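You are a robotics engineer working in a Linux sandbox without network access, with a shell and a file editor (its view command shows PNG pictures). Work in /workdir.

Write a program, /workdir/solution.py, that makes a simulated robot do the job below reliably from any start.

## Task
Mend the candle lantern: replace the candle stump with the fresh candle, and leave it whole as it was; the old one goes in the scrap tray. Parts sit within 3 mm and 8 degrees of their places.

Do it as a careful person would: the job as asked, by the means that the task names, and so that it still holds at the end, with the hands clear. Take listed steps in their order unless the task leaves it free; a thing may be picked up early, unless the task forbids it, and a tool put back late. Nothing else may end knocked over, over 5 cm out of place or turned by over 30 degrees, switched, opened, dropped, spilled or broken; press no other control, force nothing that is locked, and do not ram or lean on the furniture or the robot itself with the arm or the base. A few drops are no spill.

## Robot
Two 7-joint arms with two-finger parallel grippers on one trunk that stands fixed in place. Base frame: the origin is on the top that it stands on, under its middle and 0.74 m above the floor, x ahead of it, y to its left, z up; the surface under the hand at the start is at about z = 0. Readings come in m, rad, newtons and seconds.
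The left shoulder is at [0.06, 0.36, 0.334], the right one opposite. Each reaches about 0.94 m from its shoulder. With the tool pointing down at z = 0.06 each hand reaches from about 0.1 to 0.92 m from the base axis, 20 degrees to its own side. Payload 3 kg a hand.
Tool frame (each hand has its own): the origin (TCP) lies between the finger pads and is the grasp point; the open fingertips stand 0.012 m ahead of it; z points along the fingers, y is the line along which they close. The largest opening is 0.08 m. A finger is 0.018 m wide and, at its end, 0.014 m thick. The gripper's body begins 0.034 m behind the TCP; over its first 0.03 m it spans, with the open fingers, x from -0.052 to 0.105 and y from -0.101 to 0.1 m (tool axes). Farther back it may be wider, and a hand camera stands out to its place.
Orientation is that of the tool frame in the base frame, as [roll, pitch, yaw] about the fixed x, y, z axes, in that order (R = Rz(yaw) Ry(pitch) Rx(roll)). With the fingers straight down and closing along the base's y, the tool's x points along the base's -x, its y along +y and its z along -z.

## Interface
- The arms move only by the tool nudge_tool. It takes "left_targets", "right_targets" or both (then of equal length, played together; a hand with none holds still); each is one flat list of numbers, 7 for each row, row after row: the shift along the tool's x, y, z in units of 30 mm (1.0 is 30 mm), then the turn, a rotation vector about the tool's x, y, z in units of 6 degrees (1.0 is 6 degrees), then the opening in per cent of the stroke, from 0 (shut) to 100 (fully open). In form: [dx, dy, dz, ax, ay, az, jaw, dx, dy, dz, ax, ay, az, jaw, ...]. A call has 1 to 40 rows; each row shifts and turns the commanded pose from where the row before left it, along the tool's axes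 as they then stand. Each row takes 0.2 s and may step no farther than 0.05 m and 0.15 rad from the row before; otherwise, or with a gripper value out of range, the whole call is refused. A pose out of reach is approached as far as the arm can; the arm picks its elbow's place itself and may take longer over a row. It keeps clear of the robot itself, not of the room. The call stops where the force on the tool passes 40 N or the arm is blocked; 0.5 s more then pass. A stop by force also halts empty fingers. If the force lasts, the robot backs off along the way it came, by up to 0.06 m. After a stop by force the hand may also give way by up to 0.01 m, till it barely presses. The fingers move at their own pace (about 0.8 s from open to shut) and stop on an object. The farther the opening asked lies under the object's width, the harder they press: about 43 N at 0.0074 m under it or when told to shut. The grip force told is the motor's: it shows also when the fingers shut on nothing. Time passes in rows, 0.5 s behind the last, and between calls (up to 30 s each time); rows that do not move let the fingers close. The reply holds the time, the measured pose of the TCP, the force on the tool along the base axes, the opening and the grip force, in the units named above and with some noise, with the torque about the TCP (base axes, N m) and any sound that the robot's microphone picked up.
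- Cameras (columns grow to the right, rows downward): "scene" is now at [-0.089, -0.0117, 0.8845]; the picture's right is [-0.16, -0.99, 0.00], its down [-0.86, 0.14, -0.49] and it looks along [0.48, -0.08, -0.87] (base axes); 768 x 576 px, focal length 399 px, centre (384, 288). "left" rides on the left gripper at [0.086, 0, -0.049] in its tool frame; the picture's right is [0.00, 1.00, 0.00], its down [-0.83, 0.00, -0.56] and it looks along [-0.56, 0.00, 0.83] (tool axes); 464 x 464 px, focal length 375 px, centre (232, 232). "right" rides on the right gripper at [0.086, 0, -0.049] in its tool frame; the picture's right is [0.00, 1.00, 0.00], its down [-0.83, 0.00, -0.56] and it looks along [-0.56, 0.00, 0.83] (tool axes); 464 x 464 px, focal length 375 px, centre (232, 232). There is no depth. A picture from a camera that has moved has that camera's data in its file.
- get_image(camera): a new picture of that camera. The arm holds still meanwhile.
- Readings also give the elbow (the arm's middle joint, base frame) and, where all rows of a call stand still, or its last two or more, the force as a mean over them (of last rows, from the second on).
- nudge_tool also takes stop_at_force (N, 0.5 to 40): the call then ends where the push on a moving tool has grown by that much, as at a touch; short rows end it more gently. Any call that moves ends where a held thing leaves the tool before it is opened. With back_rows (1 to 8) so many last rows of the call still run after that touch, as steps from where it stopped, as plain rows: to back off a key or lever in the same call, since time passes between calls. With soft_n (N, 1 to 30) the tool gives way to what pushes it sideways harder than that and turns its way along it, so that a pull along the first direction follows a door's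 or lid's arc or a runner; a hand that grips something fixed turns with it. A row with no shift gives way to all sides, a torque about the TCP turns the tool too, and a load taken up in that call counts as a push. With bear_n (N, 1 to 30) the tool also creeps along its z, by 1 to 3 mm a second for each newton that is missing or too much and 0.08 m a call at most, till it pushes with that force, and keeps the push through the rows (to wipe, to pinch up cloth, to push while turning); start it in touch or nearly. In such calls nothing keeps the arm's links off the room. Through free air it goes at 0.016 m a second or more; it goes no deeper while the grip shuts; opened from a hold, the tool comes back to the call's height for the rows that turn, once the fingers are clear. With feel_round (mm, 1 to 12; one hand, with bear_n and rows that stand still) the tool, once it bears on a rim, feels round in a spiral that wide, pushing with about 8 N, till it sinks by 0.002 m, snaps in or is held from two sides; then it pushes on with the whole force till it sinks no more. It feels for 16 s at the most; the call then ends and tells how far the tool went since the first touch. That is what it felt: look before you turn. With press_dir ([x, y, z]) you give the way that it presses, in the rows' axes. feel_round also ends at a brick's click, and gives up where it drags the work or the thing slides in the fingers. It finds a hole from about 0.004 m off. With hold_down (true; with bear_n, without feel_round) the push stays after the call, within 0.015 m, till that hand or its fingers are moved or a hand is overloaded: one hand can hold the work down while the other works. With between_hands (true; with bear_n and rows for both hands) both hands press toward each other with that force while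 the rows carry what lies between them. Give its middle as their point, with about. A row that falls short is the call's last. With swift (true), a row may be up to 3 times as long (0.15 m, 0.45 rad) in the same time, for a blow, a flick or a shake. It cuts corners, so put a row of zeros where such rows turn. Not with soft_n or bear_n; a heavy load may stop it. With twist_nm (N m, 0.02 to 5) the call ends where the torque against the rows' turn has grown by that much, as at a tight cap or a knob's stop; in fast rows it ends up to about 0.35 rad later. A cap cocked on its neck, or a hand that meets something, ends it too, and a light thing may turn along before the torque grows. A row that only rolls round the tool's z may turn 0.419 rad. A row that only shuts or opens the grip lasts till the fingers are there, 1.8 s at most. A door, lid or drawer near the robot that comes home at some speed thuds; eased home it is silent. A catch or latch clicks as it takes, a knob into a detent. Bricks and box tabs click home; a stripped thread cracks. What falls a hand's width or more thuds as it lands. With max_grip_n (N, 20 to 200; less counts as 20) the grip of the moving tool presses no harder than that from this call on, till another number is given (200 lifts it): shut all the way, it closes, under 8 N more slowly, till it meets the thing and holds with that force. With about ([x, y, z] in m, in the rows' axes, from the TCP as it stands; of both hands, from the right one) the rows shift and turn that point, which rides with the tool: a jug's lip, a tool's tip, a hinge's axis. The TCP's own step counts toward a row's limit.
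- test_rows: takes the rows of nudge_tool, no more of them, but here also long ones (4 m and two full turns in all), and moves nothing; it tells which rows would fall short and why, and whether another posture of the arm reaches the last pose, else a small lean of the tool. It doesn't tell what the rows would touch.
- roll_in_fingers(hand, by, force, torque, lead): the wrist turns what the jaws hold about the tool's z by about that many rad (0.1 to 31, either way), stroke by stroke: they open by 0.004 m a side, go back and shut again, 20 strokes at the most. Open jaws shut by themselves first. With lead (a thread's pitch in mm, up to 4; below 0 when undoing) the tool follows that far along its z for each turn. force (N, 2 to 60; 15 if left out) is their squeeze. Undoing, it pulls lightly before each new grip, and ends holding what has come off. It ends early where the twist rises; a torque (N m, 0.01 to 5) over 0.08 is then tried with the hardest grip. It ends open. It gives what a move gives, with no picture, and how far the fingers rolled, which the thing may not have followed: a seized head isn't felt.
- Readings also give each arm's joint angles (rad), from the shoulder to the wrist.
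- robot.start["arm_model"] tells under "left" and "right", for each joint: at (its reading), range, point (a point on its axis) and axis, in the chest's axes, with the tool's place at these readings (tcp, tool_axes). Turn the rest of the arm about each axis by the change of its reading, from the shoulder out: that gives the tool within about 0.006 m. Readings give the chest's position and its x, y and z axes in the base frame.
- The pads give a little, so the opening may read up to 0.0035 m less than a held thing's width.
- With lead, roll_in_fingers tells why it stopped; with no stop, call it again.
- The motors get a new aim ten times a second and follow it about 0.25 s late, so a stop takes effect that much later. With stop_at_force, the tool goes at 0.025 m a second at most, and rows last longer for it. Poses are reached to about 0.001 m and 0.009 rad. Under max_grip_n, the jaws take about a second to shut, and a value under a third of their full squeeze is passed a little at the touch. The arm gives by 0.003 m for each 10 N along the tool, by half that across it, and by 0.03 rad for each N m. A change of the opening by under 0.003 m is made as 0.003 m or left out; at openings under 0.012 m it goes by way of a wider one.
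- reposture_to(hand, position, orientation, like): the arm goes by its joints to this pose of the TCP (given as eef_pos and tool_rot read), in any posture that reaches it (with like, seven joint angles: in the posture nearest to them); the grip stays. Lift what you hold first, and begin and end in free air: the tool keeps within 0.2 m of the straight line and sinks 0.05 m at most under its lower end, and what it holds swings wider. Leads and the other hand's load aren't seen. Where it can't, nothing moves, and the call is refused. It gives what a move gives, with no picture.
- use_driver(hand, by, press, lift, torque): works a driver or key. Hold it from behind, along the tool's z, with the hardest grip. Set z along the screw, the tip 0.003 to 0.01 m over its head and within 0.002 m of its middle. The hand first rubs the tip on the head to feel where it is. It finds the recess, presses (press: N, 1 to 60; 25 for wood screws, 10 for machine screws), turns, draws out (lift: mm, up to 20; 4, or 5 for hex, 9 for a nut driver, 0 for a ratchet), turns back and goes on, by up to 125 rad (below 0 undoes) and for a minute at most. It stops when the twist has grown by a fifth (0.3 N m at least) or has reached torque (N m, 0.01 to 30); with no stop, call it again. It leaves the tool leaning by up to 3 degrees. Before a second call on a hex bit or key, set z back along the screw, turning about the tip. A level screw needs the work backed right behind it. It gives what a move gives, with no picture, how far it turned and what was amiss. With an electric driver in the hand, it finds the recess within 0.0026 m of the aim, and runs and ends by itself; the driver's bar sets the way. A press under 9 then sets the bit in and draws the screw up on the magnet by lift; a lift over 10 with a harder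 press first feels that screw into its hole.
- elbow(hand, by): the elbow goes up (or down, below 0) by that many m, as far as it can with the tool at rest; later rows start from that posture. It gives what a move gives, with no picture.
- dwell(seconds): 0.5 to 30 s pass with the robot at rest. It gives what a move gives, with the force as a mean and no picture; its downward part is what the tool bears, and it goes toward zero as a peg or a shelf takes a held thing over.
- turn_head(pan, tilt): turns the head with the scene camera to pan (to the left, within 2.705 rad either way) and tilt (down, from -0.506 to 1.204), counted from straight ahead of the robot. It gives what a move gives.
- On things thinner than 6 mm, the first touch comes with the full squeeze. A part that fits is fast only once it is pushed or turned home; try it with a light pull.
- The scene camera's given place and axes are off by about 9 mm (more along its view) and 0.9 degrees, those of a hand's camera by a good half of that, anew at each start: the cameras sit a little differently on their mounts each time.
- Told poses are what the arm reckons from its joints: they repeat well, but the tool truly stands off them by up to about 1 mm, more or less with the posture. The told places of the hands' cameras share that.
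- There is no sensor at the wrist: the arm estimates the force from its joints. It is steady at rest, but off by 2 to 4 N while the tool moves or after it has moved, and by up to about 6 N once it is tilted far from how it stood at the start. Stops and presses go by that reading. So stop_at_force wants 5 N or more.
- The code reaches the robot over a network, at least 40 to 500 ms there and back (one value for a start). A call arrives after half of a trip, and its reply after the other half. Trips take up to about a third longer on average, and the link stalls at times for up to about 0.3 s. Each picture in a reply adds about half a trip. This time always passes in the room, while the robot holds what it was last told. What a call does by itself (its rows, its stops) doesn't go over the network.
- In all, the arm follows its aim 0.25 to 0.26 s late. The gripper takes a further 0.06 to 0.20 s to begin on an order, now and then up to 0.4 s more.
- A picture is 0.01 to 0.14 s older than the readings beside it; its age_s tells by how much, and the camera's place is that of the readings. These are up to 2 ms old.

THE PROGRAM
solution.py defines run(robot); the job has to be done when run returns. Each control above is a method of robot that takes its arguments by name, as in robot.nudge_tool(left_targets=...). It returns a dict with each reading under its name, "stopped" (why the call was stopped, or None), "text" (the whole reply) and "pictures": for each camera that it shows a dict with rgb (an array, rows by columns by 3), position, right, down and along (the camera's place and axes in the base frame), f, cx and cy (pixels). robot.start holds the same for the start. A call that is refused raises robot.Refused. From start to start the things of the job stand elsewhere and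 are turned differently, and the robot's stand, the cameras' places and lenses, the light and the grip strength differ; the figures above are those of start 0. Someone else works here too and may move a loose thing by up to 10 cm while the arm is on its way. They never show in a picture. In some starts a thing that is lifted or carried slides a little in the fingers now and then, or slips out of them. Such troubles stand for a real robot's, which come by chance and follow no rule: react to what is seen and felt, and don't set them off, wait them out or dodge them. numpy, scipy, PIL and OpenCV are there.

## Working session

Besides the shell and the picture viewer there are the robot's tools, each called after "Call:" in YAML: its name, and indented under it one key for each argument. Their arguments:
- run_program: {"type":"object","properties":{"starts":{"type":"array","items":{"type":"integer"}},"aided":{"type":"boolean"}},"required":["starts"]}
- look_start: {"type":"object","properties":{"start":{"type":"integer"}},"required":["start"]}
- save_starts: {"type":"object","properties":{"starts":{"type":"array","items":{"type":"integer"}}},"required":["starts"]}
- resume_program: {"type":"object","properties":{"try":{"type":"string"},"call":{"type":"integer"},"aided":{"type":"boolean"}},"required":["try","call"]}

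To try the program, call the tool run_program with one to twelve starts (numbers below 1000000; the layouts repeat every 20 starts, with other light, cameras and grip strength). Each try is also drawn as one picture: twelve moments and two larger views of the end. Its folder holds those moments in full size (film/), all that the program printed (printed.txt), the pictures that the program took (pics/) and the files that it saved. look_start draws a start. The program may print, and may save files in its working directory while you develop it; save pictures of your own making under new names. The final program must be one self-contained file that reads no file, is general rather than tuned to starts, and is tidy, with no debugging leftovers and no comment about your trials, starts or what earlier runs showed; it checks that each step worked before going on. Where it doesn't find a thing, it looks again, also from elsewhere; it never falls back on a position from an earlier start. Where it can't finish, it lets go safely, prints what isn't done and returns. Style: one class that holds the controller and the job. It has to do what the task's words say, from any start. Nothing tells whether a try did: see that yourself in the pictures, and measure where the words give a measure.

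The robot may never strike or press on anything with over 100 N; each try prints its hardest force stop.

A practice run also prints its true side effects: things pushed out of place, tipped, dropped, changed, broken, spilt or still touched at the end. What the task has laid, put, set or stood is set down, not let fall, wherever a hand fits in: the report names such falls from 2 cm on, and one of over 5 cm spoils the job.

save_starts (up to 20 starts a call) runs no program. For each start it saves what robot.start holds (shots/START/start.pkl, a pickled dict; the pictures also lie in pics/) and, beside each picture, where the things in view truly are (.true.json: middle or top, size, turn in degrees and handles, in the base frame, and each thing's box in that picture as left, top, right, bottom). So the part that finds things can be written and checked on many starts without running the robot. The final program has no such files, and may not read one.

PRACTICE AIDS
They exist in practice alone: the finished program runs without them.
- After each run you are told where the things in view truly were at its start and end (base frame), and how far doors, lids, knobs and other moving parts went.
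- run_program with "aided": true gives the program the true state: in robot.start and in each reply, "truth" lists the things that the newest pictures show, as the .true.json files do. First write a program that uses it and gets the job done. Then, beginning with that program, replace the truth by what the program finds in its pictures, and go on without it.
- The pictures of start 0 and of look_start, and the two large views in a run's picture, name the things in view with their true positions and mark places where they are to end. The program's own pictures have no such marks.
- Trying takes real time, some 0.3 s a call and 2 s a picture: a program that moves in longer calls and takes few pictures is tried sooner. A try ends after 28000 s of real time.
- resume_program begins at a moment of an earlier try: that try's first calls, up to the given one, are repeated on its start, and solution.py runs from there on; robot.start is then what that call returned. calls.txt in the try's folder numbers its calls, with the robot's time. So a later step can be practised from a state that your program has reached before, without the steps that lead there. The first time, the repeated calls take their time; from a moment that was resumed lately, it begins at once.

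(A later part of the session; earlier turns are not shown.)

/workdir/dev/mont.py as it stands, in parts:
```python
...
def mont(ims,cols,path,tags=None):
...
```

```bash
cd /workdir; cat dev/mont.py dev/prof.py dev/hough.py; ls runs/003_start0 runs/003_start0/pics | head -80; cat runs/003_start0/printed.txt | head -80
```

```text
import sys,pickle,cv2,numpy as np
def mont(ims,cols,path,tags=None):
    h=max(i.shape[0] for i in ims); w=max(i.shape[1] for i in ims)
    rows=(len(ims)+cols-1)//cols
    W=np.zeros((rows*h,cols*w,3),np.uint8)
    for j,im in enumerate(ims):
        im=np.ascontiguousarray(im).copy()
        if im.ndim==2: im=np.dstack([im]*3)
        if tags: cv2.putText(im,str(tags[j]),(4,14),0,0.5,(255,0,0),1)
        W[(j//cols)*h:(j//cols)*h+im.shape[0],(j%cols)*w:(j%cols)*w+im.shape[1]]=im
    cv2.imwrite(path,W[...,::-1])
if __name__=='__main__':
    L=pickle.load(open(sys.argv[1]+'/log.pkl','rb'))
    a=int(sys.argv[2]) if len(sys.argv)>2 else 0; b=int(sys.argv[3]) if len(sys.argv)>3 else len(L)
    L=L[a:b]
    mont([d['rgb'] for d in L],4,'/tmp/m.png',[f"{i+a} {d['tag']}" for i,d in enumerate(L)])
import sys,pickle,cv2,numpy as np
def proj(d,P):
    q=np.asarray(P)-d['position']
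    z=q@d['along']
    return np.stack([d['cx']+d['f']*(q@d['right'])/z, d['cy']+d['f']*(q@d['down'])/z],-1)
def rect(d,o,ex,ey,xr,yr,res):
    xs=np.arange(xr[0],xr[1],res); ys=np.arange(yr[1],yr[0],-res)
    P=np.array(o)+xs[None,:,None]*np.array(ex)+ys[:,None,None]*np.array(ey)
    uv=proj(d,P).astype(np.float32)
    return cv2.remap(d['rgb'],uv[...,0],uv[...,1],cv2.INTER_CUBIC)
if __name__=='__main__':
    L=pickle.load(open('runs/002_start0/log.pkl','rb'))
    d=L[5]; print(d['position'],d['along'])
    im=rect(d,[0.251,0.001,0],[1,0,0],[0,0,1],(-0.08,0.08),(-0.04,0.26),0.00025)
    for z in np.arange(0,0.26,0.01):
        y=int((0.26-z)/0.00025); cv2.line(im,(0,y),(40,y),(255,0,0),1); cv2.putText(im,f'{z*1000:.0f}',(42,y+4),0,0.4,(255,0,0))
    for x in np.arange(-0.07,0.071,0.01):
        u=int((x+0.08)/0.00025); cv2.line(im,(u,0),(u,30),(255,0,0),1)
    big=cv2.resize(d['rgb'][::-1,::-1][:400,140:340],None,fx=3,fy=3,interpolation=cv2.INTER_CUBIC)
    cv2.imwrite('/tmp/p.png',np.hstack([im[:1200],big])[...,::-1])
from geo import *
c=np.load('dev/cal0.npy')
def hough(views,rs,zs,square=False):
    H=np.zeros((len(zs),len(rs)))
    for d,o,yaw in views:
        a=cv2.GaussianBlur(np.log(d['rgb'].astype(np.float32)+20),(0,0),0.6)
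        gx=cv2.Sobel(a,cv2.CV_32F,1,0)/8; gy=cv2.Sobel(a,cv2.CV_32F,0,1)/8
        if square:
            t=np.linspace(-square,square,20); U=[];T=[]
            for k in range(4):
                n=np.array([np.cos(yaw+k*np.pi/2),np.sin(yaw+k*np.pi/2),0]); tt=np.array([-n[1],n[0],0])
                U.append(n+t[:,None]*tt); T.append(np.tile(tt,(20,1)))
            U=np.vstack(U);T=np.vstack(T)
        else:
            an=np.linspace(0,2*np.pi,120,endpoint=False); U=np.c_[np.cos(an),np.sin(an),0*an]; T=np.c_[-np.sin(an),np.cos(an),0*an]
        for i,z in enumerate(zs):
            P=np.array(o)+rs[:,None,None]*U+[0,0,z]
            uv=proj(d,c,P); t=proj(d,c,P+T*1e-4)-uv; t/=np.linalg.norm(t,axis=-1,keepdims=True)
            uv=uv.astype(np.float32)
            g=np.linalg.norm(cv2.remap(gx,uv[...,0],uv[...,1],1)*t[...,1:]-cv2.remap(gy,uv[...,0],uv[...,1],1)*t[...,:1],axis=-1)
            H[i]+=np.sqrt(g).mean(1)
    return H
IM=[]
def show(ax,H,rs,zs,title):
    k=min(560/len(rs),900/len(zs))
    im=cv2.resize(((H-H.min())/np.ptp(H)*255).astype(np.uint8)[::-1],None,fx=k,fy=k,interpolation=cv2.INTER_CUBIC)
    im=cv2.copyMakeBorder(cv2.applyColorMap(im,cv2.COLORMAP_MAGMA)[...,::-1],0,20,0,40,0)
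    st=5 if np.ptp(zs)<0.1 else 10
    for r in range(0,100,5):
        u=int(((r/1e3-rs[0])/(rs[1]-rs[0])+0.5)*k)
        if 0<=u<im.shape[1]-40: cv2.line(im,(u,im.shape[0]-28),(u,im.shape[0]-18),(0,255,0)); cv2.putText(im,str(r),(u-8,im.shape[0]-4),0,0.4,(0,255,0))
    for z in range(0,300,st):
        v=int(((zs[-1]-z/1e3)/(zs[1]-zs[0])+0.5)*k)
        if 0<=v<im.shape[0]-20: cv2.line(im,(im.shape[1]-48,v),(im.shape[1]-38,v),(0,255,0)); cv2.putText(im,str(z),(im.shape[1]-34,v+4),0,0.4,(0,255,0))
    IM.append(im)
    from scipy.ndimage import maximum_filter
    I,J=np.nonzero(H==maximum_filter(H,7)); o=np.argsort(-H[I,J])[:12]
    print(title,[(round(float(rs[J[i]])*1e3,1),round(float(zs[I[i]])*1e3,1),round(float(H[I[i],J[i]]/H.max()),2)) for i in o])
if __name__=='__main__':
    ax=np.zeros((2,3))
    F=[0.251,0.001,0]; F2=[0.3045,-0.0445,0]
    rs=np.arange(0.04,0.068,0.0002); zs=np.arange(-0.003,0.032,0.0002)
    show(ax[0,0],hough([(L3[i],F,0) for i in (14,15,16,17,18,20,24,25)]+[(L2[5],F,0),(L2[4],F,0),(L3[35],[0.307,-0.047,0],0)],rs,zs),rs,zs,'foot')
    rs=np.arange(0.022,0.040,0.0002); zs=np.arange(0.008,0.032,0.0002)
    show(ax[0,1],hough([(L3[i],F,np.radians(-43)) for i in (20,24,25)]+[(L3[35],[0.307,-0.047,0],np.radians(-40))],rs,zs,0.4),rs,zs,'ribs')
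    rs=np.arange(0.0,0.034,0.0002); zs=np.arange(0.178,0.24,0.0002)
    show(ax[0,2],hough([(d,F,0) for d in L2[1:6]+L3[:2]],rs,zs),rs,zs,'cap')
    rs=np.arange(0.02,0.034,0.0002); zs=np.arange(-0.003,0.07,0.0002)
    show(ax[1,0],hough([(d,[0.362,0.239,0],np.radians(156)) for d in L2[7:10]+L3[28:30]],rs,zs,0.85),rs,zs,'candle')
    rs=np.arange(0.02,0.034,0.0002); zs=np.arange(0.012,0.05,0.0002)
    show(ax[1,1],hough([(L3[i],F,np.radians(-43)) for i in (14,15,16,17,18)],rs,zs,0.85),rs,zs,'stump')
    rs=np.arange(0.015,0.06,0.0003); zs=np.arange(-0.005,0.18,0.0003)
    show(ax[1,2],hough([(L3[i],[0.4008,-0.16,0],0) for i in (12,13,14,24)]+[(d,[0.251,0.001,0.016],0) for d in (L3[7],L3[8],L2[5],L2[4])],rs,zs),rs,zs,'glass')
    mont(IM,3,'/tmp/m.png')
runs/003_start0:
calls.txt
film
film.png
log.pkl
pics
printed.txt
solution.py

runs/003_start0/pics:
000_left.json
000_left.png
000_right.json
000_right.png
000_scene.json
000_scene.png
002_left.json
002_left.png
004_left.json
004_left.png
007_left.json
007_left.png
009_left.json
009_left.png
013_left.json
013_left.png
015_left.json
015_left.png
019_left.json
019_left.png
022_left.json
022_left.png
025_left.json
025_left.png
027_left.json
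027_left.png
029_left.json
029_left.png
032_left.json
032_left.png
035_left.json
035_left.png
039_left.json
039_left.png
041_left.json
041_left.png
044_left.json
044_left.png
046_left.json
046_left.png
049_left.json
049_left.png
051_left.json
051_left.png
054_left.json
054_left.png
056_left.json
056_left.png
060_left.json
060_left.png
063_left.json
063_left.png
067_left.json
067_left.png
071_left.json
071_left.png
073_left.json
073_left.png
076_left.json
076_left.png
078_left.json
078_left.png
082_left.json
082_left.png
084_left.json
084_left.png
087_left.json
087_left.png
089_left.json
089_left.png
go left [0.251 0.001 0.3  ] err [-0.6  0.2 -0.9] [-0.0184  0.0286  0.0806] stop None F [1.5, 0.2, 0.5] gap 0.08 t 2.5 []
go left [0.251 0.001 0.227] err [0.8 0.5 0.8] [ 0.0975 -0.0459 -0.034 ] stop None F [1.7, 0.0, 0.6] gap 0.08 t 4.3 []
grip left 0 gap 0.0148 43.2 F [0.4, -0.6, 5.0] [0.2514 0.0007 0.2301] None
   TRUE smoke cap [0.252, 0.002, 0.209] -43.0 0 [0.183, 0.235]
go left [0.251 0.001 0.27 ] err [ 0.8  0.8 -1.9] [ 0.0494 -0.0768  0.0806] stop None F [-0.5, -1.4, 0.7] gap 0.0148 t 8.2 []
   TRUE smoke cap [0.252, 0.003, 0.247] -43.0 0 [0.221, 0.273]
   TRUE glass chimney [0.251, 0.001, 0.104] -43.0 0 [0.016, 0.191]
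go left [ 0.2  -0.13  0.27] err [-1.   0.1 -0.3] [-0.0581  0.4109 -0.3772] stop None F [-0.1, 0.0, -0.6] gap 0.0148 t 10.4 []
go left [ 0.2  -0.13  0.06] err [ 1.4 -0.4  0.2] [-0.0469 -0.1388  0.1953] stop None F [0.0, 0.2, 0.4] gap 0.0148 t 12.5 []
go left [ 0.2   -0.13   0.035] err [ 0.9  0.  12.1] [-0.1119 -0.2491  0.3101] stop stopped in row 1 (left hand): the force on the tool changed by as much as was asked; the commanded pose now lies on the row's line, as far along as the tool got F [0.1, 0.1, 1.4] gap 0.0148 t 14.8 []
   TRUE smoke cap [0.201, -0.129, 0.026] -43.0 0 [0.0, 0.052]
grip left 100 gap 0.08 0.1 F [-0.5, -0.3, 0.4] [ 0.2006 -0.1301  0.0469] None
go left [ 0.2  -0.13  0.1 ] err [-0.3  0.6  0.7] [ 0.1748  0.1521 -0.2058] stop None F [0.0, -1.3, 0.8] gap 0.08 t 18.3 []
   TRUE smoke cap [0.201, -0.129, 0.026] -43.0 0 [0.0, 0.052]
go left [ 0.2  -0.13  0.26] err [-0.1 -0.2  0.1] [-0.0777 -0.0908  0.4244] stop None F [0.3, -0.6, 0.7] gap 0.08 t 20.6 []
go left [0.251 0.001 0.26 ] err [ 0.1 -0.1 -0.7] [-0.1149 -0.033  -0.3205] stop None F [-0.4, -0.4, 1.2] gap 0.08 t 22.2 []
go left [0.251 0.001 0.175] err [-0.6  0.5  0.2] [0.0469 0.1388 0.1953] stop None F [-0.2, 0.1, 1.2] gap 0.08 t 24.2 []
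grip left 0 gap 0.0534 43.1 F [-0.7, -0.3, 1.1] [0.2502 0.0013 0.1755] None
   TRUE glass chimney [0.251, 0.001, 0.104] -43.0 0 [0.016, 0.191]
go left [0.251 0.001 0.27 ] err [0.2 0.  0. ] [0.0467 0.1388 0.3099] stop None F [0.3, -0.2, -2.0] gap 0.0534 t 28.8 []
   TRUE glass chimney [0.252, 0.0, 0.198] -43.0 0 [0.11, 0.286]
   TRUE lantern foot [0.251, 0.001, 0.013] -43.0 0 [0.0, 0.025]
go left [ 0.4  -0.16  0.27] err [-2.7  1.7 -0.7] [-0.084  -0.0814 -0.2058] stop None F [-0.4, -0.6, -2.8] gap 0.0534 t 31.4 []
go left [ 0.4  -0.16  0.17] err [-0.4  0.8  0.5] [ 0.1457 -0.0151 -0.2059] stop None F [0.2, -1.2, -1.4] gap 0.0534 t 33.5 []
go left [ 0.4  -0.16  0.15] err [-0.1  0.3  9.5] [-0.0958 -0.1694 -0.3203] stop stopped in row 1 (left hand): the force on the tool changed by as much as was asked; the commanded pose now lies on the row's line, as far along as the tool got F [0.5, -0.9, -2.0] gap 0.0534 t 35.3 []
   TRUE glass chimney [0.401, -0.16, 0.088] -43.0 0 [0.0, 0.175]
grip left 100 gap 0.08 0.0 F [0.5, -0.8, 0.0] [ 0.4    -0.1599  0.1596] None
go left [ 0.4  -0.16  0.24] err [ -0.4   0.  -12.6] [0.3864 0.141  0.3095] stop None F [-0.3, -0.7, 0.1] gap 0.08 t 38.8 []
   TRUE glass chimney [0.401, -0.16, 0.088] -43.0 0 [0.0, 0.175]
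go left [0.251 0.001 0.24 ] err [ 0.2  0.2 -1.1] [-0.1394 -0.1834 -0.1203] stop None F [0.6, -1.1, 1.9] gap 0.08 t 41.4 []
go left [0.251 0.001 0.12 ] err [-0.4  0.1  1.4] [ 0.0449  0.3499 -0.0053] stop None F [0.6, 0.8, 1.4] gap 0.08 t 43.4 []
go left [0.251 0.001 0.12 ] err [ 0.  -0.4 -0.4] [ 0.0006 -0.034  -0.2923] stop None F [1.0, -0.7, 0.9] gap 0.08 t 46.2 []
go left [0.251 0.001 0.09 ] err [0.2 0.5 0.5] [-0.2288  0.056   0.2805] stop None F [-0.7, -0.5, 1.4] gap 0.08 t 49.1 []
go left [0.251 0.001 0.045] err [ 0.1  0.2 -0.6] [ 0.2678 -0.0144  0.1085] stop None F [0.2, 0.1, 0.6] gap 0.08 t 52.3 []
grip left 0 gap 0.0569 42.8 F [-0.2, 0.1, 0.6] [0.2509 0.0009 0.0447] None
   TRUE candle stump [0.251, 0.002, 0.045] -43.0 0 [0.016, 0.074]
go left [0.251 0.001 0.12 ] err [ 0.   0.7 -0.3] [ 0.0669 -0.0621  0.2234] stop None F [0.8, -1.5, -0.5] gap 0.0569 t 56.6 []
   TRUE candle stump [0.251, 0.002, 0.12] -43.0 0 [0.091, 0.149]
   TRUE lantern foot [0.251, 0.001, 0.013] -43.0 0 [0.0, 0.025]
go left [0.251 0.001 0.25 ] err [-0.8  0.4 -0.9] [-0.0716  0.2244 -0.4067] stop None F [0.8, -0.9, -0.4] gap 0.0569 t 58.9 []
go left [ 0.31 -0.32  0.25] err [ 1.4 -0.7  1.2] [ 0.1156 -0.4921  0.2404] stop None F [-0.3, -0.5, 0.8] gap 0.0569 t 61.5 []
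go left [ 0.31 -0.32  0.06] err [-0.7 -0.1  1.1] [-0.4013 -0.0901 -0.3318] stop None F [-0.8, -0.4, 0.7] gap 0.0569 t 64.0 []
go left [ 0.31 -0.32  0.02] err [-0.2  0.2 13.2] [ 0.2293 -0.0909  0.1834] stop stopped in row 2 (left hand): the force on the tool changed by as much as was asked; the commanded pose now lies on the row's line, as far along as the tool got F [-0.6, -0.4, 1.9] gap 0.0569 t 66.3 []
   TRUE candle stump [0.311, -0.319, 0.033] -90.0 0 [0.004, 0.062]
grip left 100 gap 0.08 0.1 F [-0.9, -0.7, 1.1] [ 0.3097 -0.3199  0.0332] None
go left [ 0.31 -0.32  0.12] err [ 0.4  1.1 -0.6] [-0.1718 -0.0236  0.1836] stop None F [-1.3, -1.3, 0.2] gap 0.08 t 69.8 []
go left [ 0.31 -0.32  0.25] err [-1.4 -0.4  0.2] [-0.0005 -0.2058 -0.2748] stop None F [0.0, 0.3, 0.7] gap 0.08 t 72.0 []
go left [0.251 0.001 0.25 ] err [ 0.4 -0.3 -0.4] [-0.1    -0.1417  0.1088] stop None F [-0.1, -1.1, 0.8] gap 0.08 t 74.7 []
go left [0.251 0.001 0.12 ] err [-1.  -0.2  0.8] [-0.0724  0.2242 -0.0056] stop None F [-0.4, 1.1, 1.4] gap 0.08 t 76.9 []
go left [0.251 0.001 0.07 ] err [ 0.   0.4 -0.7] [ 0.0116  0.146  -0.1203] stop None F [-0.2, -0.3, 0.0] gap 0.08 t 78.7 []
go left [0.251 0.001 0.07 ] err [0.5 0.5 0.5] [ 0.4075 -0.3708 -0.3509] stop None F [0.1, -1.8, 0.5] gap 0.08 t 81.5 []
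go left [0.251 0.001 0.15 ] err [ 0.7 -0.6  0.6] [-0.4453  0.4124  0.3953] stop None F [0.5, -1.0, 0.3] gap 0.08 t 84.4 []
go left [0.362 0.239 0.15 ] err [-0.4  0.3  1.5] [0.2347 0.021  0.0162] stop None F [0.5, -2.6, 0.3] gap 0.08 t 86.7 []
go left [0.362 0.239 0.04 ] err [ 0.7  0.3 -0.1] [ 0.2462 -0.235   0.0167] stop None F [-0.5, -0.1, 1.0] gap 0.08 t 88.7 []
grip left 0 gap 0.0499 43.0 F [-0.4, 0.4, 1.2] [0.3626 0.2394 0.0399] None
   TRUE fresh candle [0.363, 0.24, 0.032] 156.0 0 [0.0, 0.064]
go left [0.362 0.239 0.12 ] err [ 0.3 -0.4 -0.6] [ 0.031  -0.0138 -0.0409] stop None F [0.4, -0.6, -0.6] gap 0.0499 t 94.0 []
go left [0.251 0.001 0.12 ] err [ 0.  -0.1  1. ] [-0.1503  0.1406 -0.1777] stop None F [0.2, -0.4, -0.2] gap 0.0499 t 96.8 []
go left [0.251 0.001 0.075] err [1.1 0.9 0.5] [ 0.0953  0.0678 -0.1204] stop None F [1.3, 0.0, -0.8] gap 0.0499 t 98.8 []
   TRUE fresh candle [0.252, 0.002, 0.067] 137.0 0 [0.035, 0.099]
go left [0.251 0.001 0.045] err [ 0.1  0.8 20.3] [ 0.0953  0.0678 -0.1204] stop stopped in row 1 (left hand): the force on the tool changed by as much as was asked; the commanded pose now lies on the row's line, as far along as the tool got F [0.6, -0.3, 0.2] gap 0.0499 t 101.0 []
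   TRUE fresh candle [0.251, 0.002, 0.057] 137.0 0 [0.025, 0.089]
   TRUE lantern foot [0.307, -0.047, 0.013] -40.0 0 [0.0, 0.025]
grip left 100 gap 0.08 0.1 F [0.5, -0.7, 2.1] [0.2507 0.0008 0.0647] None
go left [0.251 0.001 0.13 ] err [-0.4  0.3 -0.1] [-0.2198 -0.1868  0.2233] stop None F [-1.2, -1.1, 0.0] gap 0.08 t 105.1 []
   TRUE fresh candle [0.203, 0.057, 0.028] -48.0 95 [-0.004, 0.059]
go left [0.251 0.001 0.25 ] err [-1.1  0.1  0.2] [0.061  0.0998 0.1088] stop None F [-1.0, -0.4, 0.2] gap 0.08 t 107.3 []
go left [ 0.4  -0.16  0.25] err [ 0.6  0.7 -0.7] [0.2593 0.1265 0.1378] stop None F [0.6, -0.3, 1.4] gap 0.08 t 109.4 []
go left [ 0.4   -0.16   0.159] err [-0.9 -0.2  0.2] [0.1147 0.0335 0.1379] stop None F [0.2, -1.2, 1.0] gap 0.08 t 110.9 []
grip left 0 gap 0.053 43.6 F [0.6, -1.1, 0.6] [ 0.3997 -0.1603  0.1592] None
go left [ 0.4  -0.16  0.27] err [ 0.3  0.1 -0.4] [-0.1113  0.1731  0.0806] stop None F [-0.1, -0.8, -1.7] gap 0.053 t 115.9 []
go left [0.251 0.001 0.27 ] err [0.2 0.9 0. ] [0.0838 0.0816 0.0807] stop None F [0.4, 0.1, -2.5] gap 0.053 t 118.1 []
go left [0.251 0.001 0.195] err [-0.2 -1.2  2.6] [0.1635 0.4866 0.1963] stop None F [-0.2, -2.8, 5.7] gap 0.053 t 120.0 []
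go left [0.251 0.001 0.165] err [-0.1 -0.6 23.8] [-0.2883 -0.2934 -0.0336] stop stopped in row 1 (left hand): the force on the tool changed by as much as was asked; the commanded pose now lies on the row's line, as far along as the tool got F [-0.2, 0.1, -0.9] gap 0.053 t 122.2 []
   TRUE glass chimney [0.237, 0.024, 0.125] -45.0 25 [0.02, 0.23]
   TRUE lantern foot [0.307, -0.047, 0.013] -40.0 0 [0.0, 0.025]
grip left 100 gap 0.08 0.0 F [0.2, -0.4, 1.3] [0.251  0.0003 0.1891] None
go left [0.251 0.001 0.26 ] err [ 0.   0.9 -0.2] [-0.0369 -0.4726  0.0243] stop None F [0.2, -1.6, -0.2] gap 0.08 t 125.2 []
go left [ 0.2  -0.13  0.26] err [-0.9 -0.3  0.5] [-0.0126  0.0197 -0.3204] stop None F [0.4, -0.2, 0.6] gap 0.08 t 127.5 []
go left [ 0.2   -0.13   0.044] err [-0.2 -0.5 32.3] [ 0.3523 -0.0178  0.1947] stop stopped in row 6 (left hand): the force on the tool passed its limit at 40 N (the readings are from after the stop); the commanded pose is now the measured one F [-0.1, -0.4, 2.1] gap 0.08 t 129.6 []
```

```bash
cd /workdir; python3 dev/mont.py runs/003_start0 0 16; cp /tmp/m.png /tmp/m1.png; python3 dev/mont.py runs/003_start0 16 36; cat shots/0/pics/000_scene.true.json | head -120; ls shots/0 shots/0/pics
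```

```text
{"time_s": 0.0, "things": [{"name": "lantern foot", "centre": [0.251, 0.001, 0.013], "size": [0.124, 0.124, 0.025], "yaw": -43.0, "tilt": 0, "foot_top_z": [0.0, 0.025], "box": [326, 322, 380, 373]}, {"name": "fresh candle", "centre": [0.362, 0.239, 0.032], "size": [0.058, 0.058, 0.064], "yaw": 156.0, "tilt": 0, "foot_top_z": [0.0, 0.064], "box": [226, 296, 264, 332]}, {"name": "glass chimney", "centre": [0.251, 0.001, 0.104], "size": [0.104, 0.104, 0.175], "yaw": -43.0, "tilt": 0, "foot_top_z": [0.016, 0.191], "box": [327, 312, 375, 364]}, {"name": "smoke cap", "centre": [0.251, 0.001, 0.209], "size": [0.058, 0.058, 0.052], "yaw": -43.0, "tilt": 0, "foot_top_z": [0.183, 0.235], "box": [331, 294, 363, 325]}, {"name": "candle stump", "centre": [0.251, 0.001, 0.045], "size": [0.058, 0.058, 0.058], "yaw": -43.0, "tilt": 0, "foot_top_z": [0.016, 0.074], "box": [335, 326, 370, 361]}, {"name": "scrap tray", "top": [0.31, -0.36, 0.004], "size": [0.194, 0.124], "yaw": -90.0}, {"name": "leaflet", "centre": [0.604, 0.012, 0.133], "size": [0.42, 0.193, 0.265], "yaw": -72.0, "tilt": 0, "foot_top_z": [0.0, 0.265], "box": [218, 109, 416, 284]}]}shots/0:
pics
start.pkl

shots/0/pics:
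000_left.json
000_left.png
000_left.true.json
000_right.json
000_right.png
000_right.true.json
000_scene.json
000_scene.png
000_scene.true.json
```

View /tmp/m1.png

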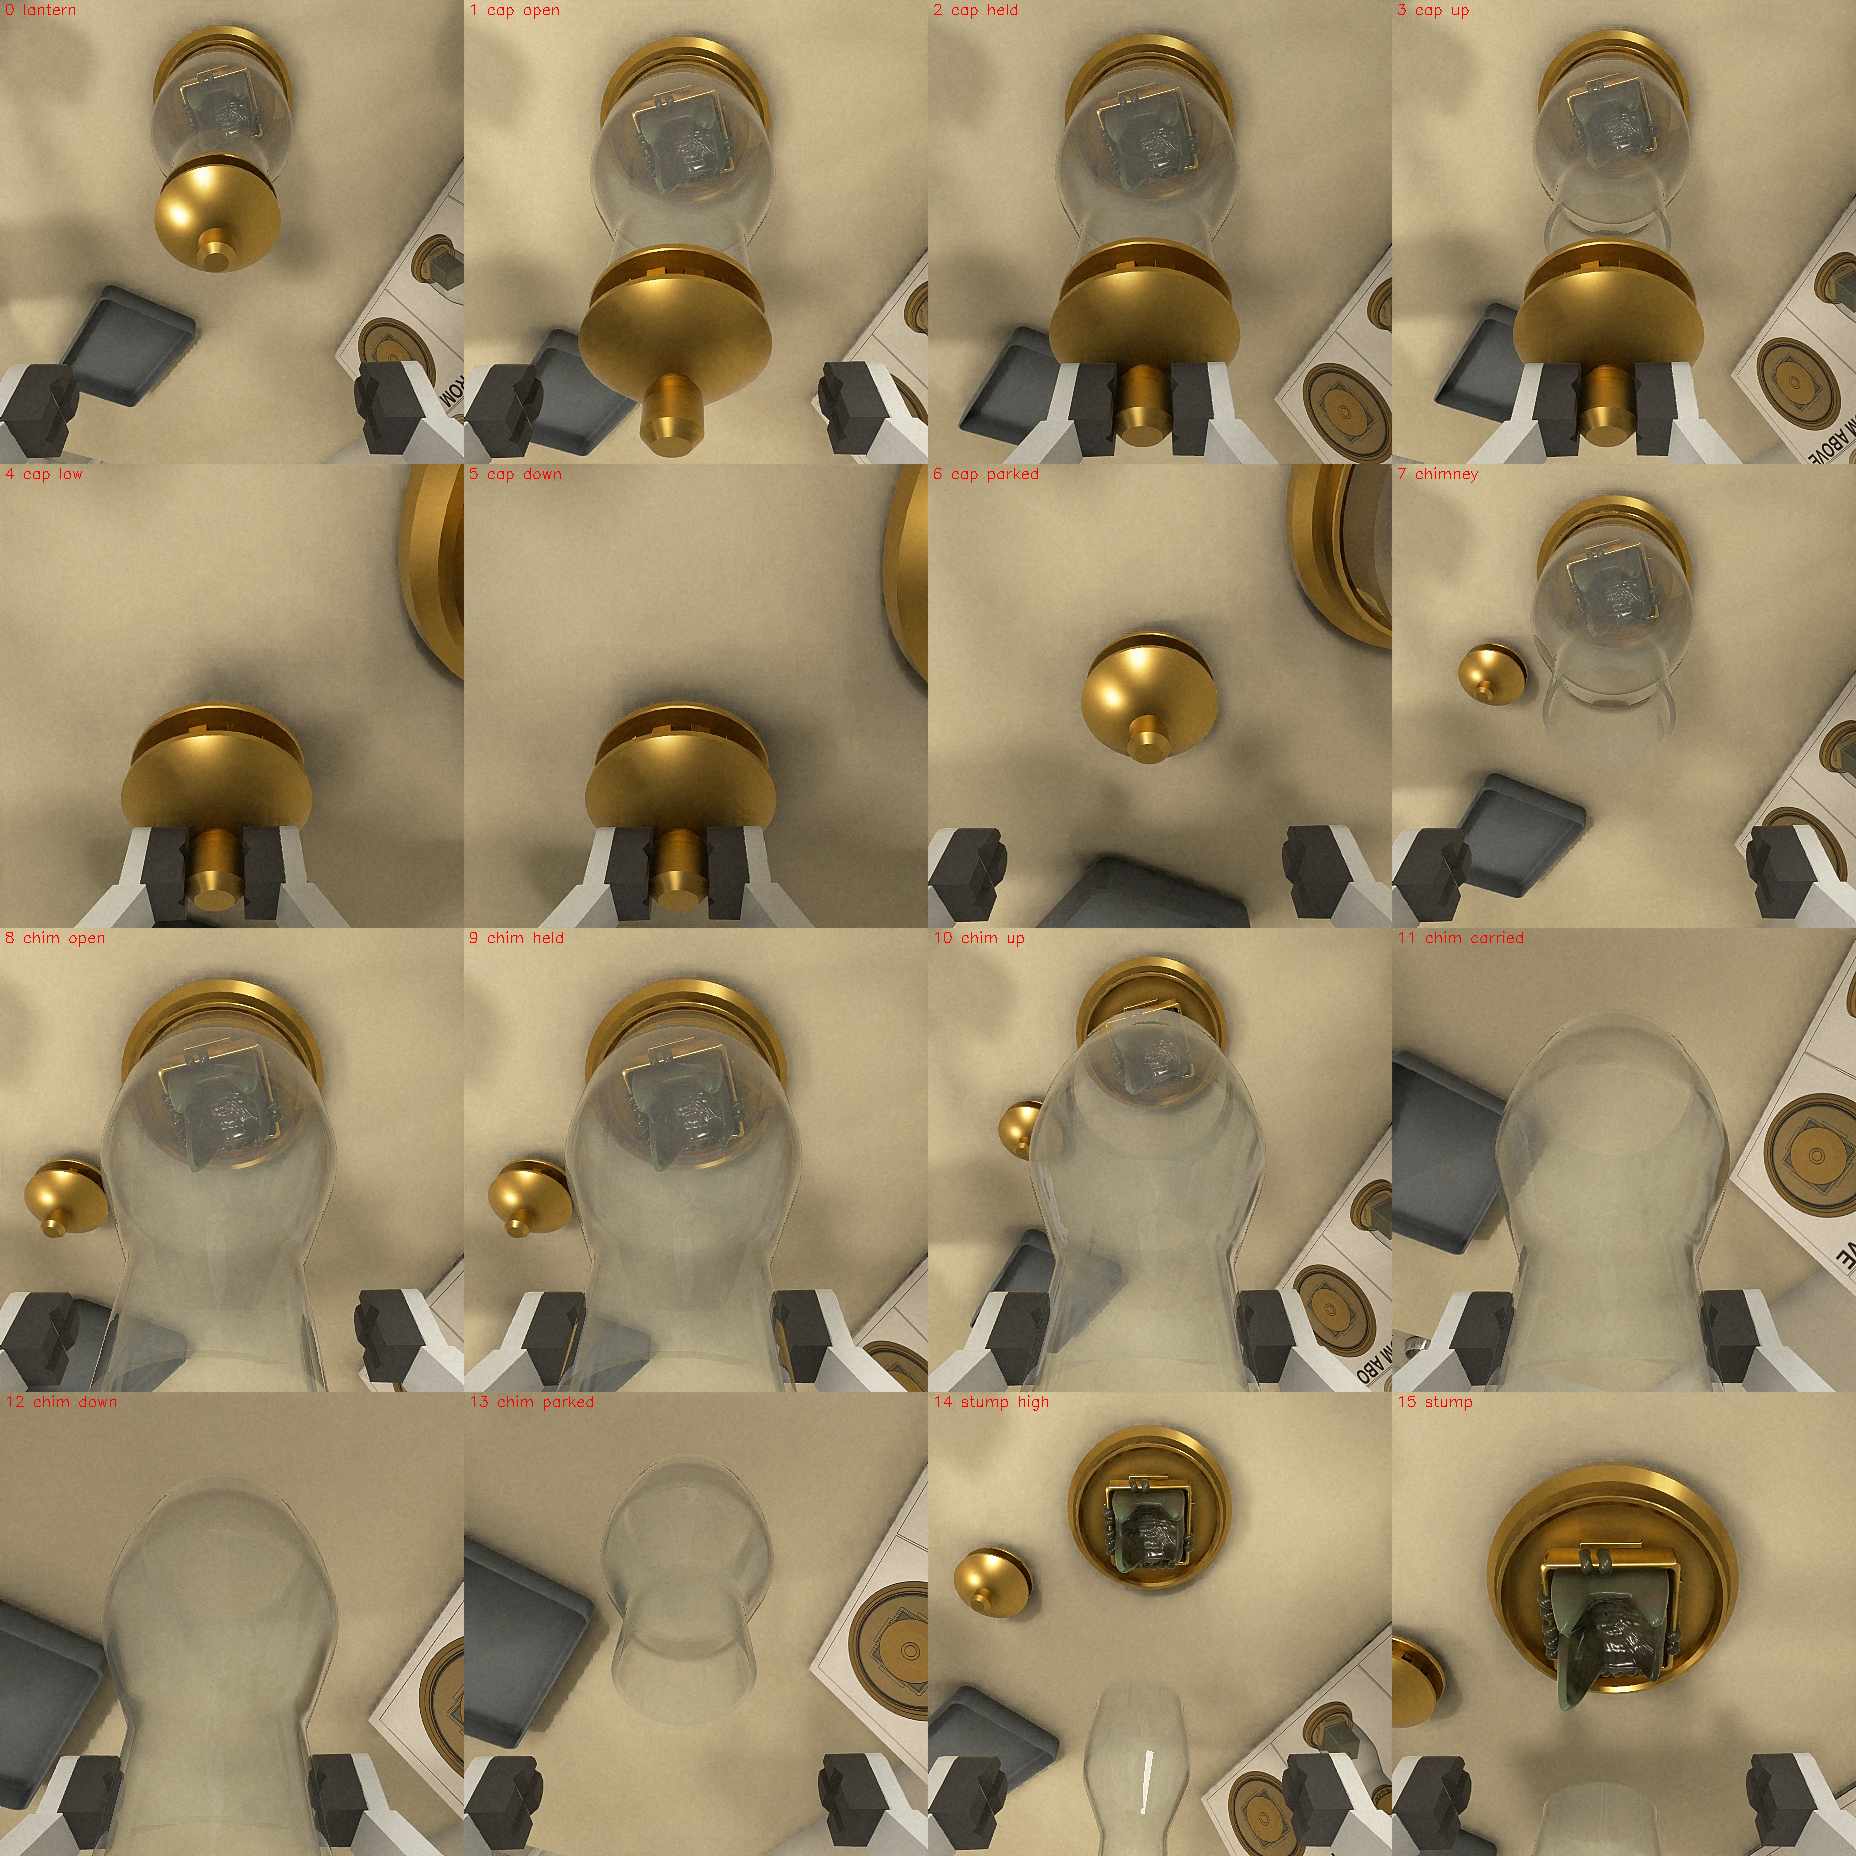

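View /tmp/m.png

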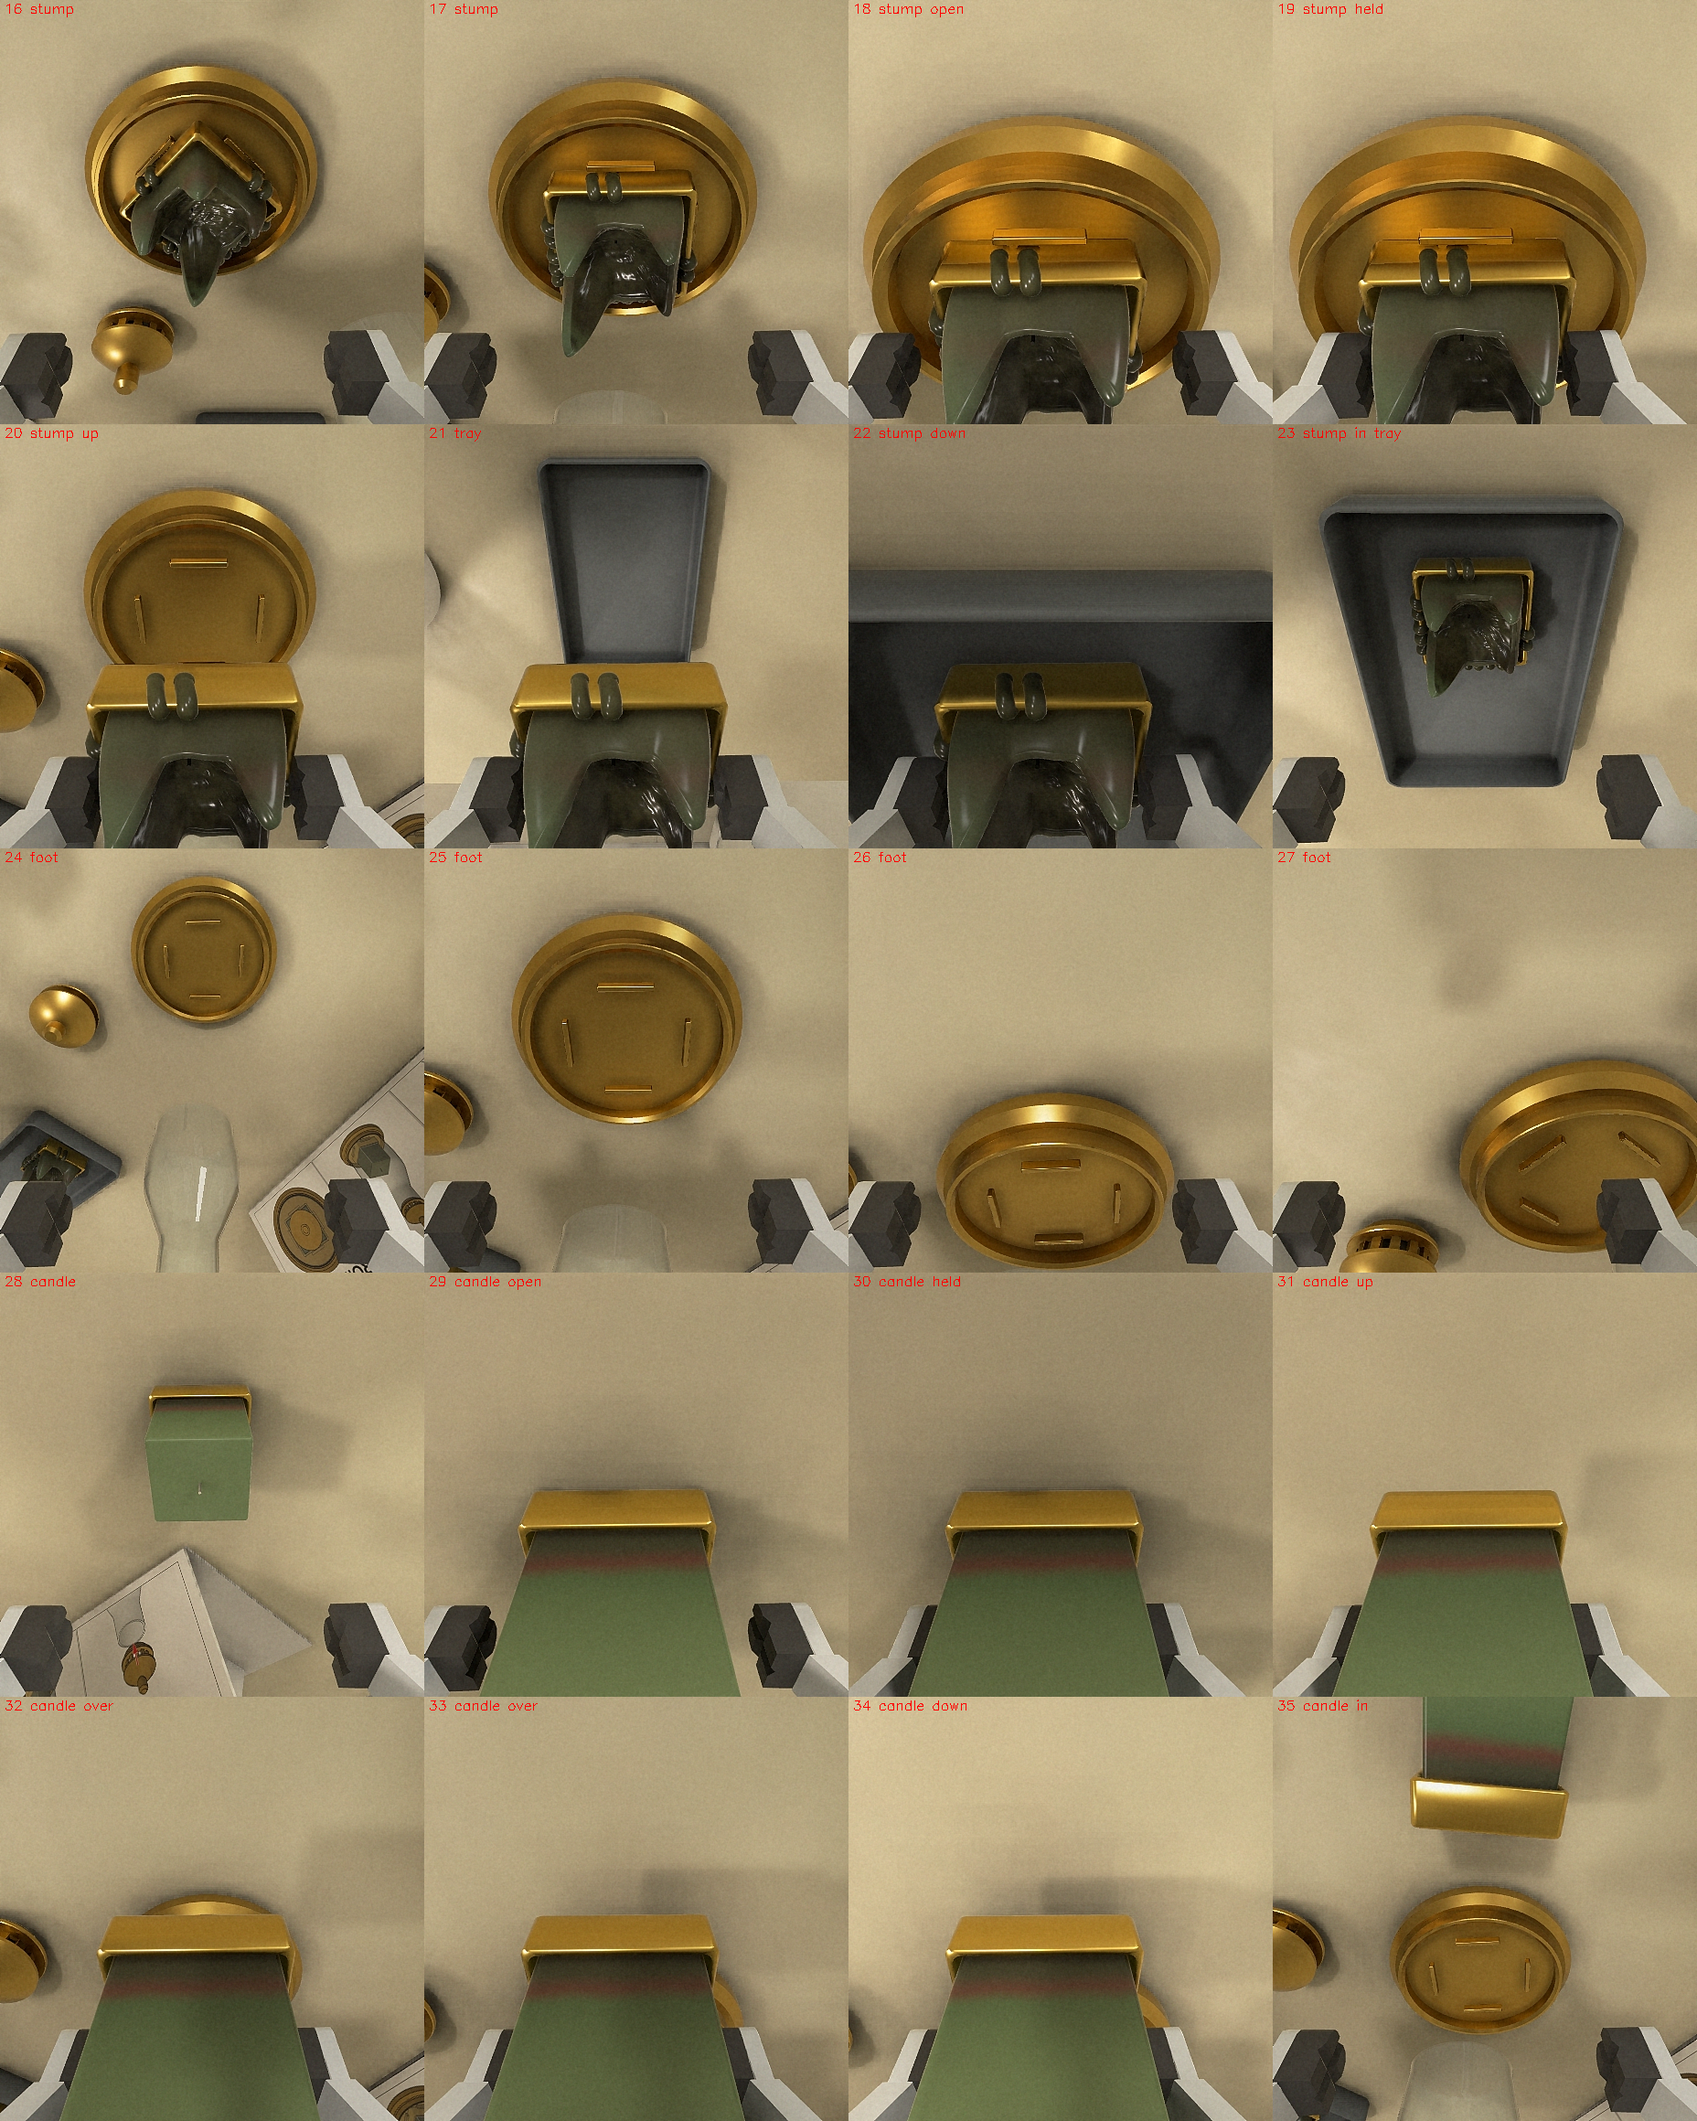

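View /workdir/start0/pics/000_scene.png

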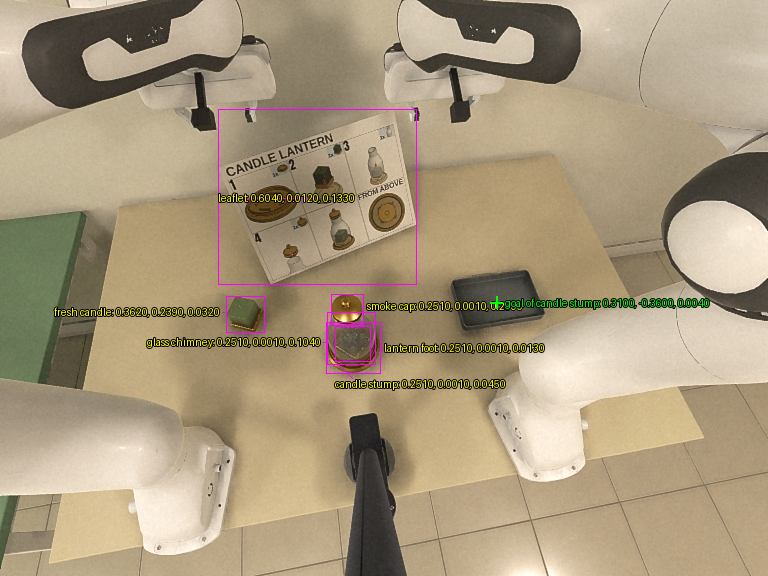

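```bash
cd /workdir; cat > /tmp/l.py <<'E'
import json,pickle,sys,cv2,numpy as np
sys.path.insert(0,'dev')
from mont import mont
ims=[]
for s in range(20):
    T={}
    for c in ('scene','left','right'):
        for t in json.load(open(f'shots/{s}/pics/000_{c}.true.json'))['things']: T[t['name']]=t
    st=pickle.load(open(f'shots/{s}/start.pkl','rb'))
    g=lambda n:(T[n].get('centre',T[n].get('top'))[:2],T[n]['yaw']) if n in T else None
    print(s,g('lantern foot'),g('fresh candle'),g('scrap tray'),g('leaflet'),[T[n]['size'] for n in ('lantern foot','fresh candle','glass chimney','smoke cap','candle stump','leaflet') if n in T and T[n]['size'] not in ([0.124,0.124,0.025],[0.058,0.058,0.064],[0.104,0.104,0.175],[0.058,0.058,0.052],[0.058]*3,[0.42,0.193,0.265])], [n for n in T if n not in ('lantern foot','fresh candle','glass chimney','smoke cap','candle stump','leaflet','scrap tray')], np.round(st['chest position'],3), st['left_eef_pos'], st['right_eef_pos'])
    ims.append(cv2.resize(st['pictures']['scene']['rgb'],None,fx=0.6,fy=0.6,interpolation=cv2.INTER_AREA))
mont(ims,4,'/tmp/m.png',list(range(20)))
print(st.keys()); print({k:(v if k!='rgb' else v.shape) for k,v in st['pictures']['left'].items()})
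print(st['arm_model']['left'])
E
python3 /tmp/l.py
```

```text
0 ([0.251, 0.001], -43.0) ([0.362, 0.239], 156.0) ([0.31, -0.36], -90.0) ([0.604, 0.012], -72.0) [] [] [0.    0.    0.334] [0.5325, 0.1619, 0.4267] [0.5142, -0.2162, 0.4072]
1 ([0.349, -0.02], -151.0) ([0.194, 0.221], -85.0) ([0.26, -0.31], -90.0) ([0.583, -0.128], -84.0) [] [] [0.    0.    0.334] [0.5909, 0.2397, 0.3805] [0.4533, -0.2621, 0.3747]
2 ([0.394, 0.107], -97.0) ([0.22, 0.229], 24.0) ([0.31, -0.21], -90.0) ([0.615, 0.141], -89.0) [] [] [-0.    -0.     0.334] [0.4592, 0.2908, 0.4115] [0.5914, -0.1045, 0.4278]
3 ([0.211, 0.102], -108.0) ([0.34, 0.306], -11.0) ([0.26, -0.26], -90.0) ([0.57, 0.099], -93.0) [] [] [-0.     0.     0.334] [0.4711, 0.3559, 0.4123] [0.4091, -0.0359, 0.46]
4 ([0.37, -0.111], -42.0) ([0.337, 0.09], 134.0) ([0.31, -0.41], -90.0) ([0.617, 0.0], -100.0) [] [] [-0.     0.     0.334] [0.4851, -0.0137, 0.3737] [0.3657, -0.3748, 0.4118]
5 ([0.288, 0.037], -98.0) ([0.268, 0.263], -138.0) ([0.26, -0.26], -90.0) ([0.575, -0.046], -93.0) [] [] [-0.    -0.     0.334] [0.5652, 0.315, 0.4629] [0.55, -0.156, 0.4602]
6 ([0.277, 0.003], -50.0) ([0.253, 0.222], 171.0) ([0.26, -0.26], -90.0) ([0.544, 0.077], -100.0) [] [] [-0.    -0.     0.334] [0.6452, 0.2304, 0.4403] [0.5056, -0.1686, 0.4193]
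7 ([0.322, -0.012], -102.0) ([0.345, 0.255], -117.0) ([0.31, -0.31], -90.0) ([0.564, 0.026], -89.0) [] [] [ 0.    -0.     0.334] [0.5657, 0.172, 0.4166] [0.6268, -0.278, 0.4495]
8 ([0.362, 0.271], -97.0) ([0.248, 0.109], 177.0) ([0.31, -0.21], -90.0) ([0.596, 0.158], -96.0) [] [] [-0.    -0.     0.334] [0.323, 0.4716, 0.4758] [0.5292, -0.0004, 0.3906]
9 ([0.355, 0.017], -13.0) ([0.367, 0.185], 137.0) ([0.31, -0.31], -90.0) ([0.579, -0.059], -81.0) [] [] [-0.    -0.     0.334] [0.5595, 0.1916, 0.3724] [0.593, -0.3112, 0.3935]
10 ([0.176, -0.106], -114.0) ([0.316, 0.174], -78.0) ([0.26, -0.41], -90.0) ([0.524, -0.14], -109.0) [] [] [-0.    -0.     0.334] [0.4831, -0.0407, 0.4298] [0.3773, -0.4783, 0.4319]
11 ([0.429, 0.055], -19.0) ([0.299, 0.194], 138.0) ([0.31, -0.31], -90.0) ([0.625, -0.063], -91.0) [] [] [0.    0.    0.334] [0.4701, 0.2331, 0.4606] [0.5452, -0.2026, 0.4435]
12 ([0.353, -0.066], -98.0) ([0.38, 0.349], 177.0) ([0.31, -0.31], -90.0) None [] [] [ 0.    -0.     0.334] [0.6562, 0.2362, 0.4599] [0.4792, -0.2821, 0.4701]
13 ([0.308, -0.04], -93.0) ([0.186, 0.185], -143.0) ([0.31, -0.36], -90.0) ([0.525, 0.082], -92.0) [] [] [0.    0.    0.334] [0.5434, 0.1503, 0.4418] [0.5558, -0.3176, 0.4579]
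14 ([0.164, -0.001], -84.0) ([0.364, 0.265], -97.0) ([0.31, -0.31], -90.0) None [] [] [-0.    -0.     0.334] [0.6422, 0.2658, 0.4653] [0.6342, -0.2296, 0.4596]
15 ([0.31, -0.167], -25.0) ([0.109, 0.17], 75.0) None ([0.565, -0.234], -83.0) [] [] [ 0.    -0.     0.334] [0.4849, -0.0205, 0.3746] [0.3949, -0.576, 0.4647]
16 ([0.253, 0.132], -114.0) ([0.332, 0.28], 78.0) ([0.31, -0.26], -90.0) ([0.613, 0.162], -81.0) [] [] [ 0.    -0.     0.334] [0.5294, 0.4359, 0.4613] [0.4843, -0.0209, 0.38]
17 ([0.326, 0.063], -32.0) ([0.45, 0.389], -110.0) ([0.31, -0.26], -90.0) ([0.575, -0.07], -103.0) [] [] [-0.     0.     0.334] [0.451, 0.3048, 0.3917] [0.5411, -0.1652, 0.4592]
18 ([0.223, 0.27], -109.0) ([0.273, 0.013], 144.0) ([0.31, -0.21], -90.0) ([0.602, 0.075], -71.0) [] [] [ 0.    -0.     0.334] [0.384, 0.4076, 0.4072] [0.4815, 0.058, 0.4486]
19 ([0.309, 0.109], -42.0) ([0.336, 0.259], -58.0) ([0.26, -0.26], -90.0) ([0.58, 0.061], -95.0) [] [] [-0.    -0.     0.334] [0.5414, 0.4413, 0.4174] [0.6213, -0.1341, 0.4059]
dict_keys(['stopped', 'text', 'time', 'left_eef_pos', 'left_tool_rot', 'left_ft_force', 'left_ft_torque', 'left_finger_gap', 'left_grip_force', 'left_joint angles', 'left_elbow', 'right_eef_pos', 'right_tool_rot', 'right_ft_force', 'right_ft_torque', 'right_finger_gap', 'right_grip_force', 'right_joint angles', 'right_elbow', 'chest position', 'chest axes', 'head pan, tilt', 'pictures', 'arm_model'])
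{'position': array([0.4557, 0.4423, 0.4661]), 'right': array([ 3.e-04,  1.e+00, -1.e-04]), 'down': array([ 8.269e-01, -2.000e-04,  5.624e-01]), 'along': array([ 5.624e-01, -2.000e-04, -8.269e-01]), 'f': 375.4, 'cx': 232.0, 'cy': 232.0, 'age_s': 0.044, 'rgb': (464, 464, 3)}
{'at': [-0.16406, -0.22742, -0.00314, 2.1019, -0.00105, 1.26693, -0.16668], 'range': [[-2.86234, 2.86234], [-1.72788, 1.72788], [-2.86234, 2.86234], [0.10472, 3.03687], [-2.86234, 2.86234], [-0.57596, 3.12414], [-3.64774, 2.07694]], 'point': [[0.06, 0.36, 0.0], [0.06, 0.36, 0.0], [-0.0103, 0.3484, 0.3079], [0.069, 0.3617, 0.3265], [0.4546, 0.4268, 0.2904], [0.4546, 0.4268, 0.2904], [0.5414, 0.4414, 0.1834]], 'axis': [[0.0, 0.0, -1.0], [-0.1633, 0.9866, 0.0], [0.2225, 0.0368, -0.9742], [-0.1664, 0.9861, -0.0007], [-0.941, -0.1585, 0.2991], [-0.1661, 0.9861, 0.0002], [-0.0001, -0.0002, 1.0]], 'slides': [False, False, False, False, False, False, False], 'tcp': [0.5414, 0.4414, 0.0834], 'tool_axes': [[-1.0, -0.0001, -0.0001], [-0.0001, 1.0, 0.0002], [0.0001, 0.0002, -1.0]]}
```

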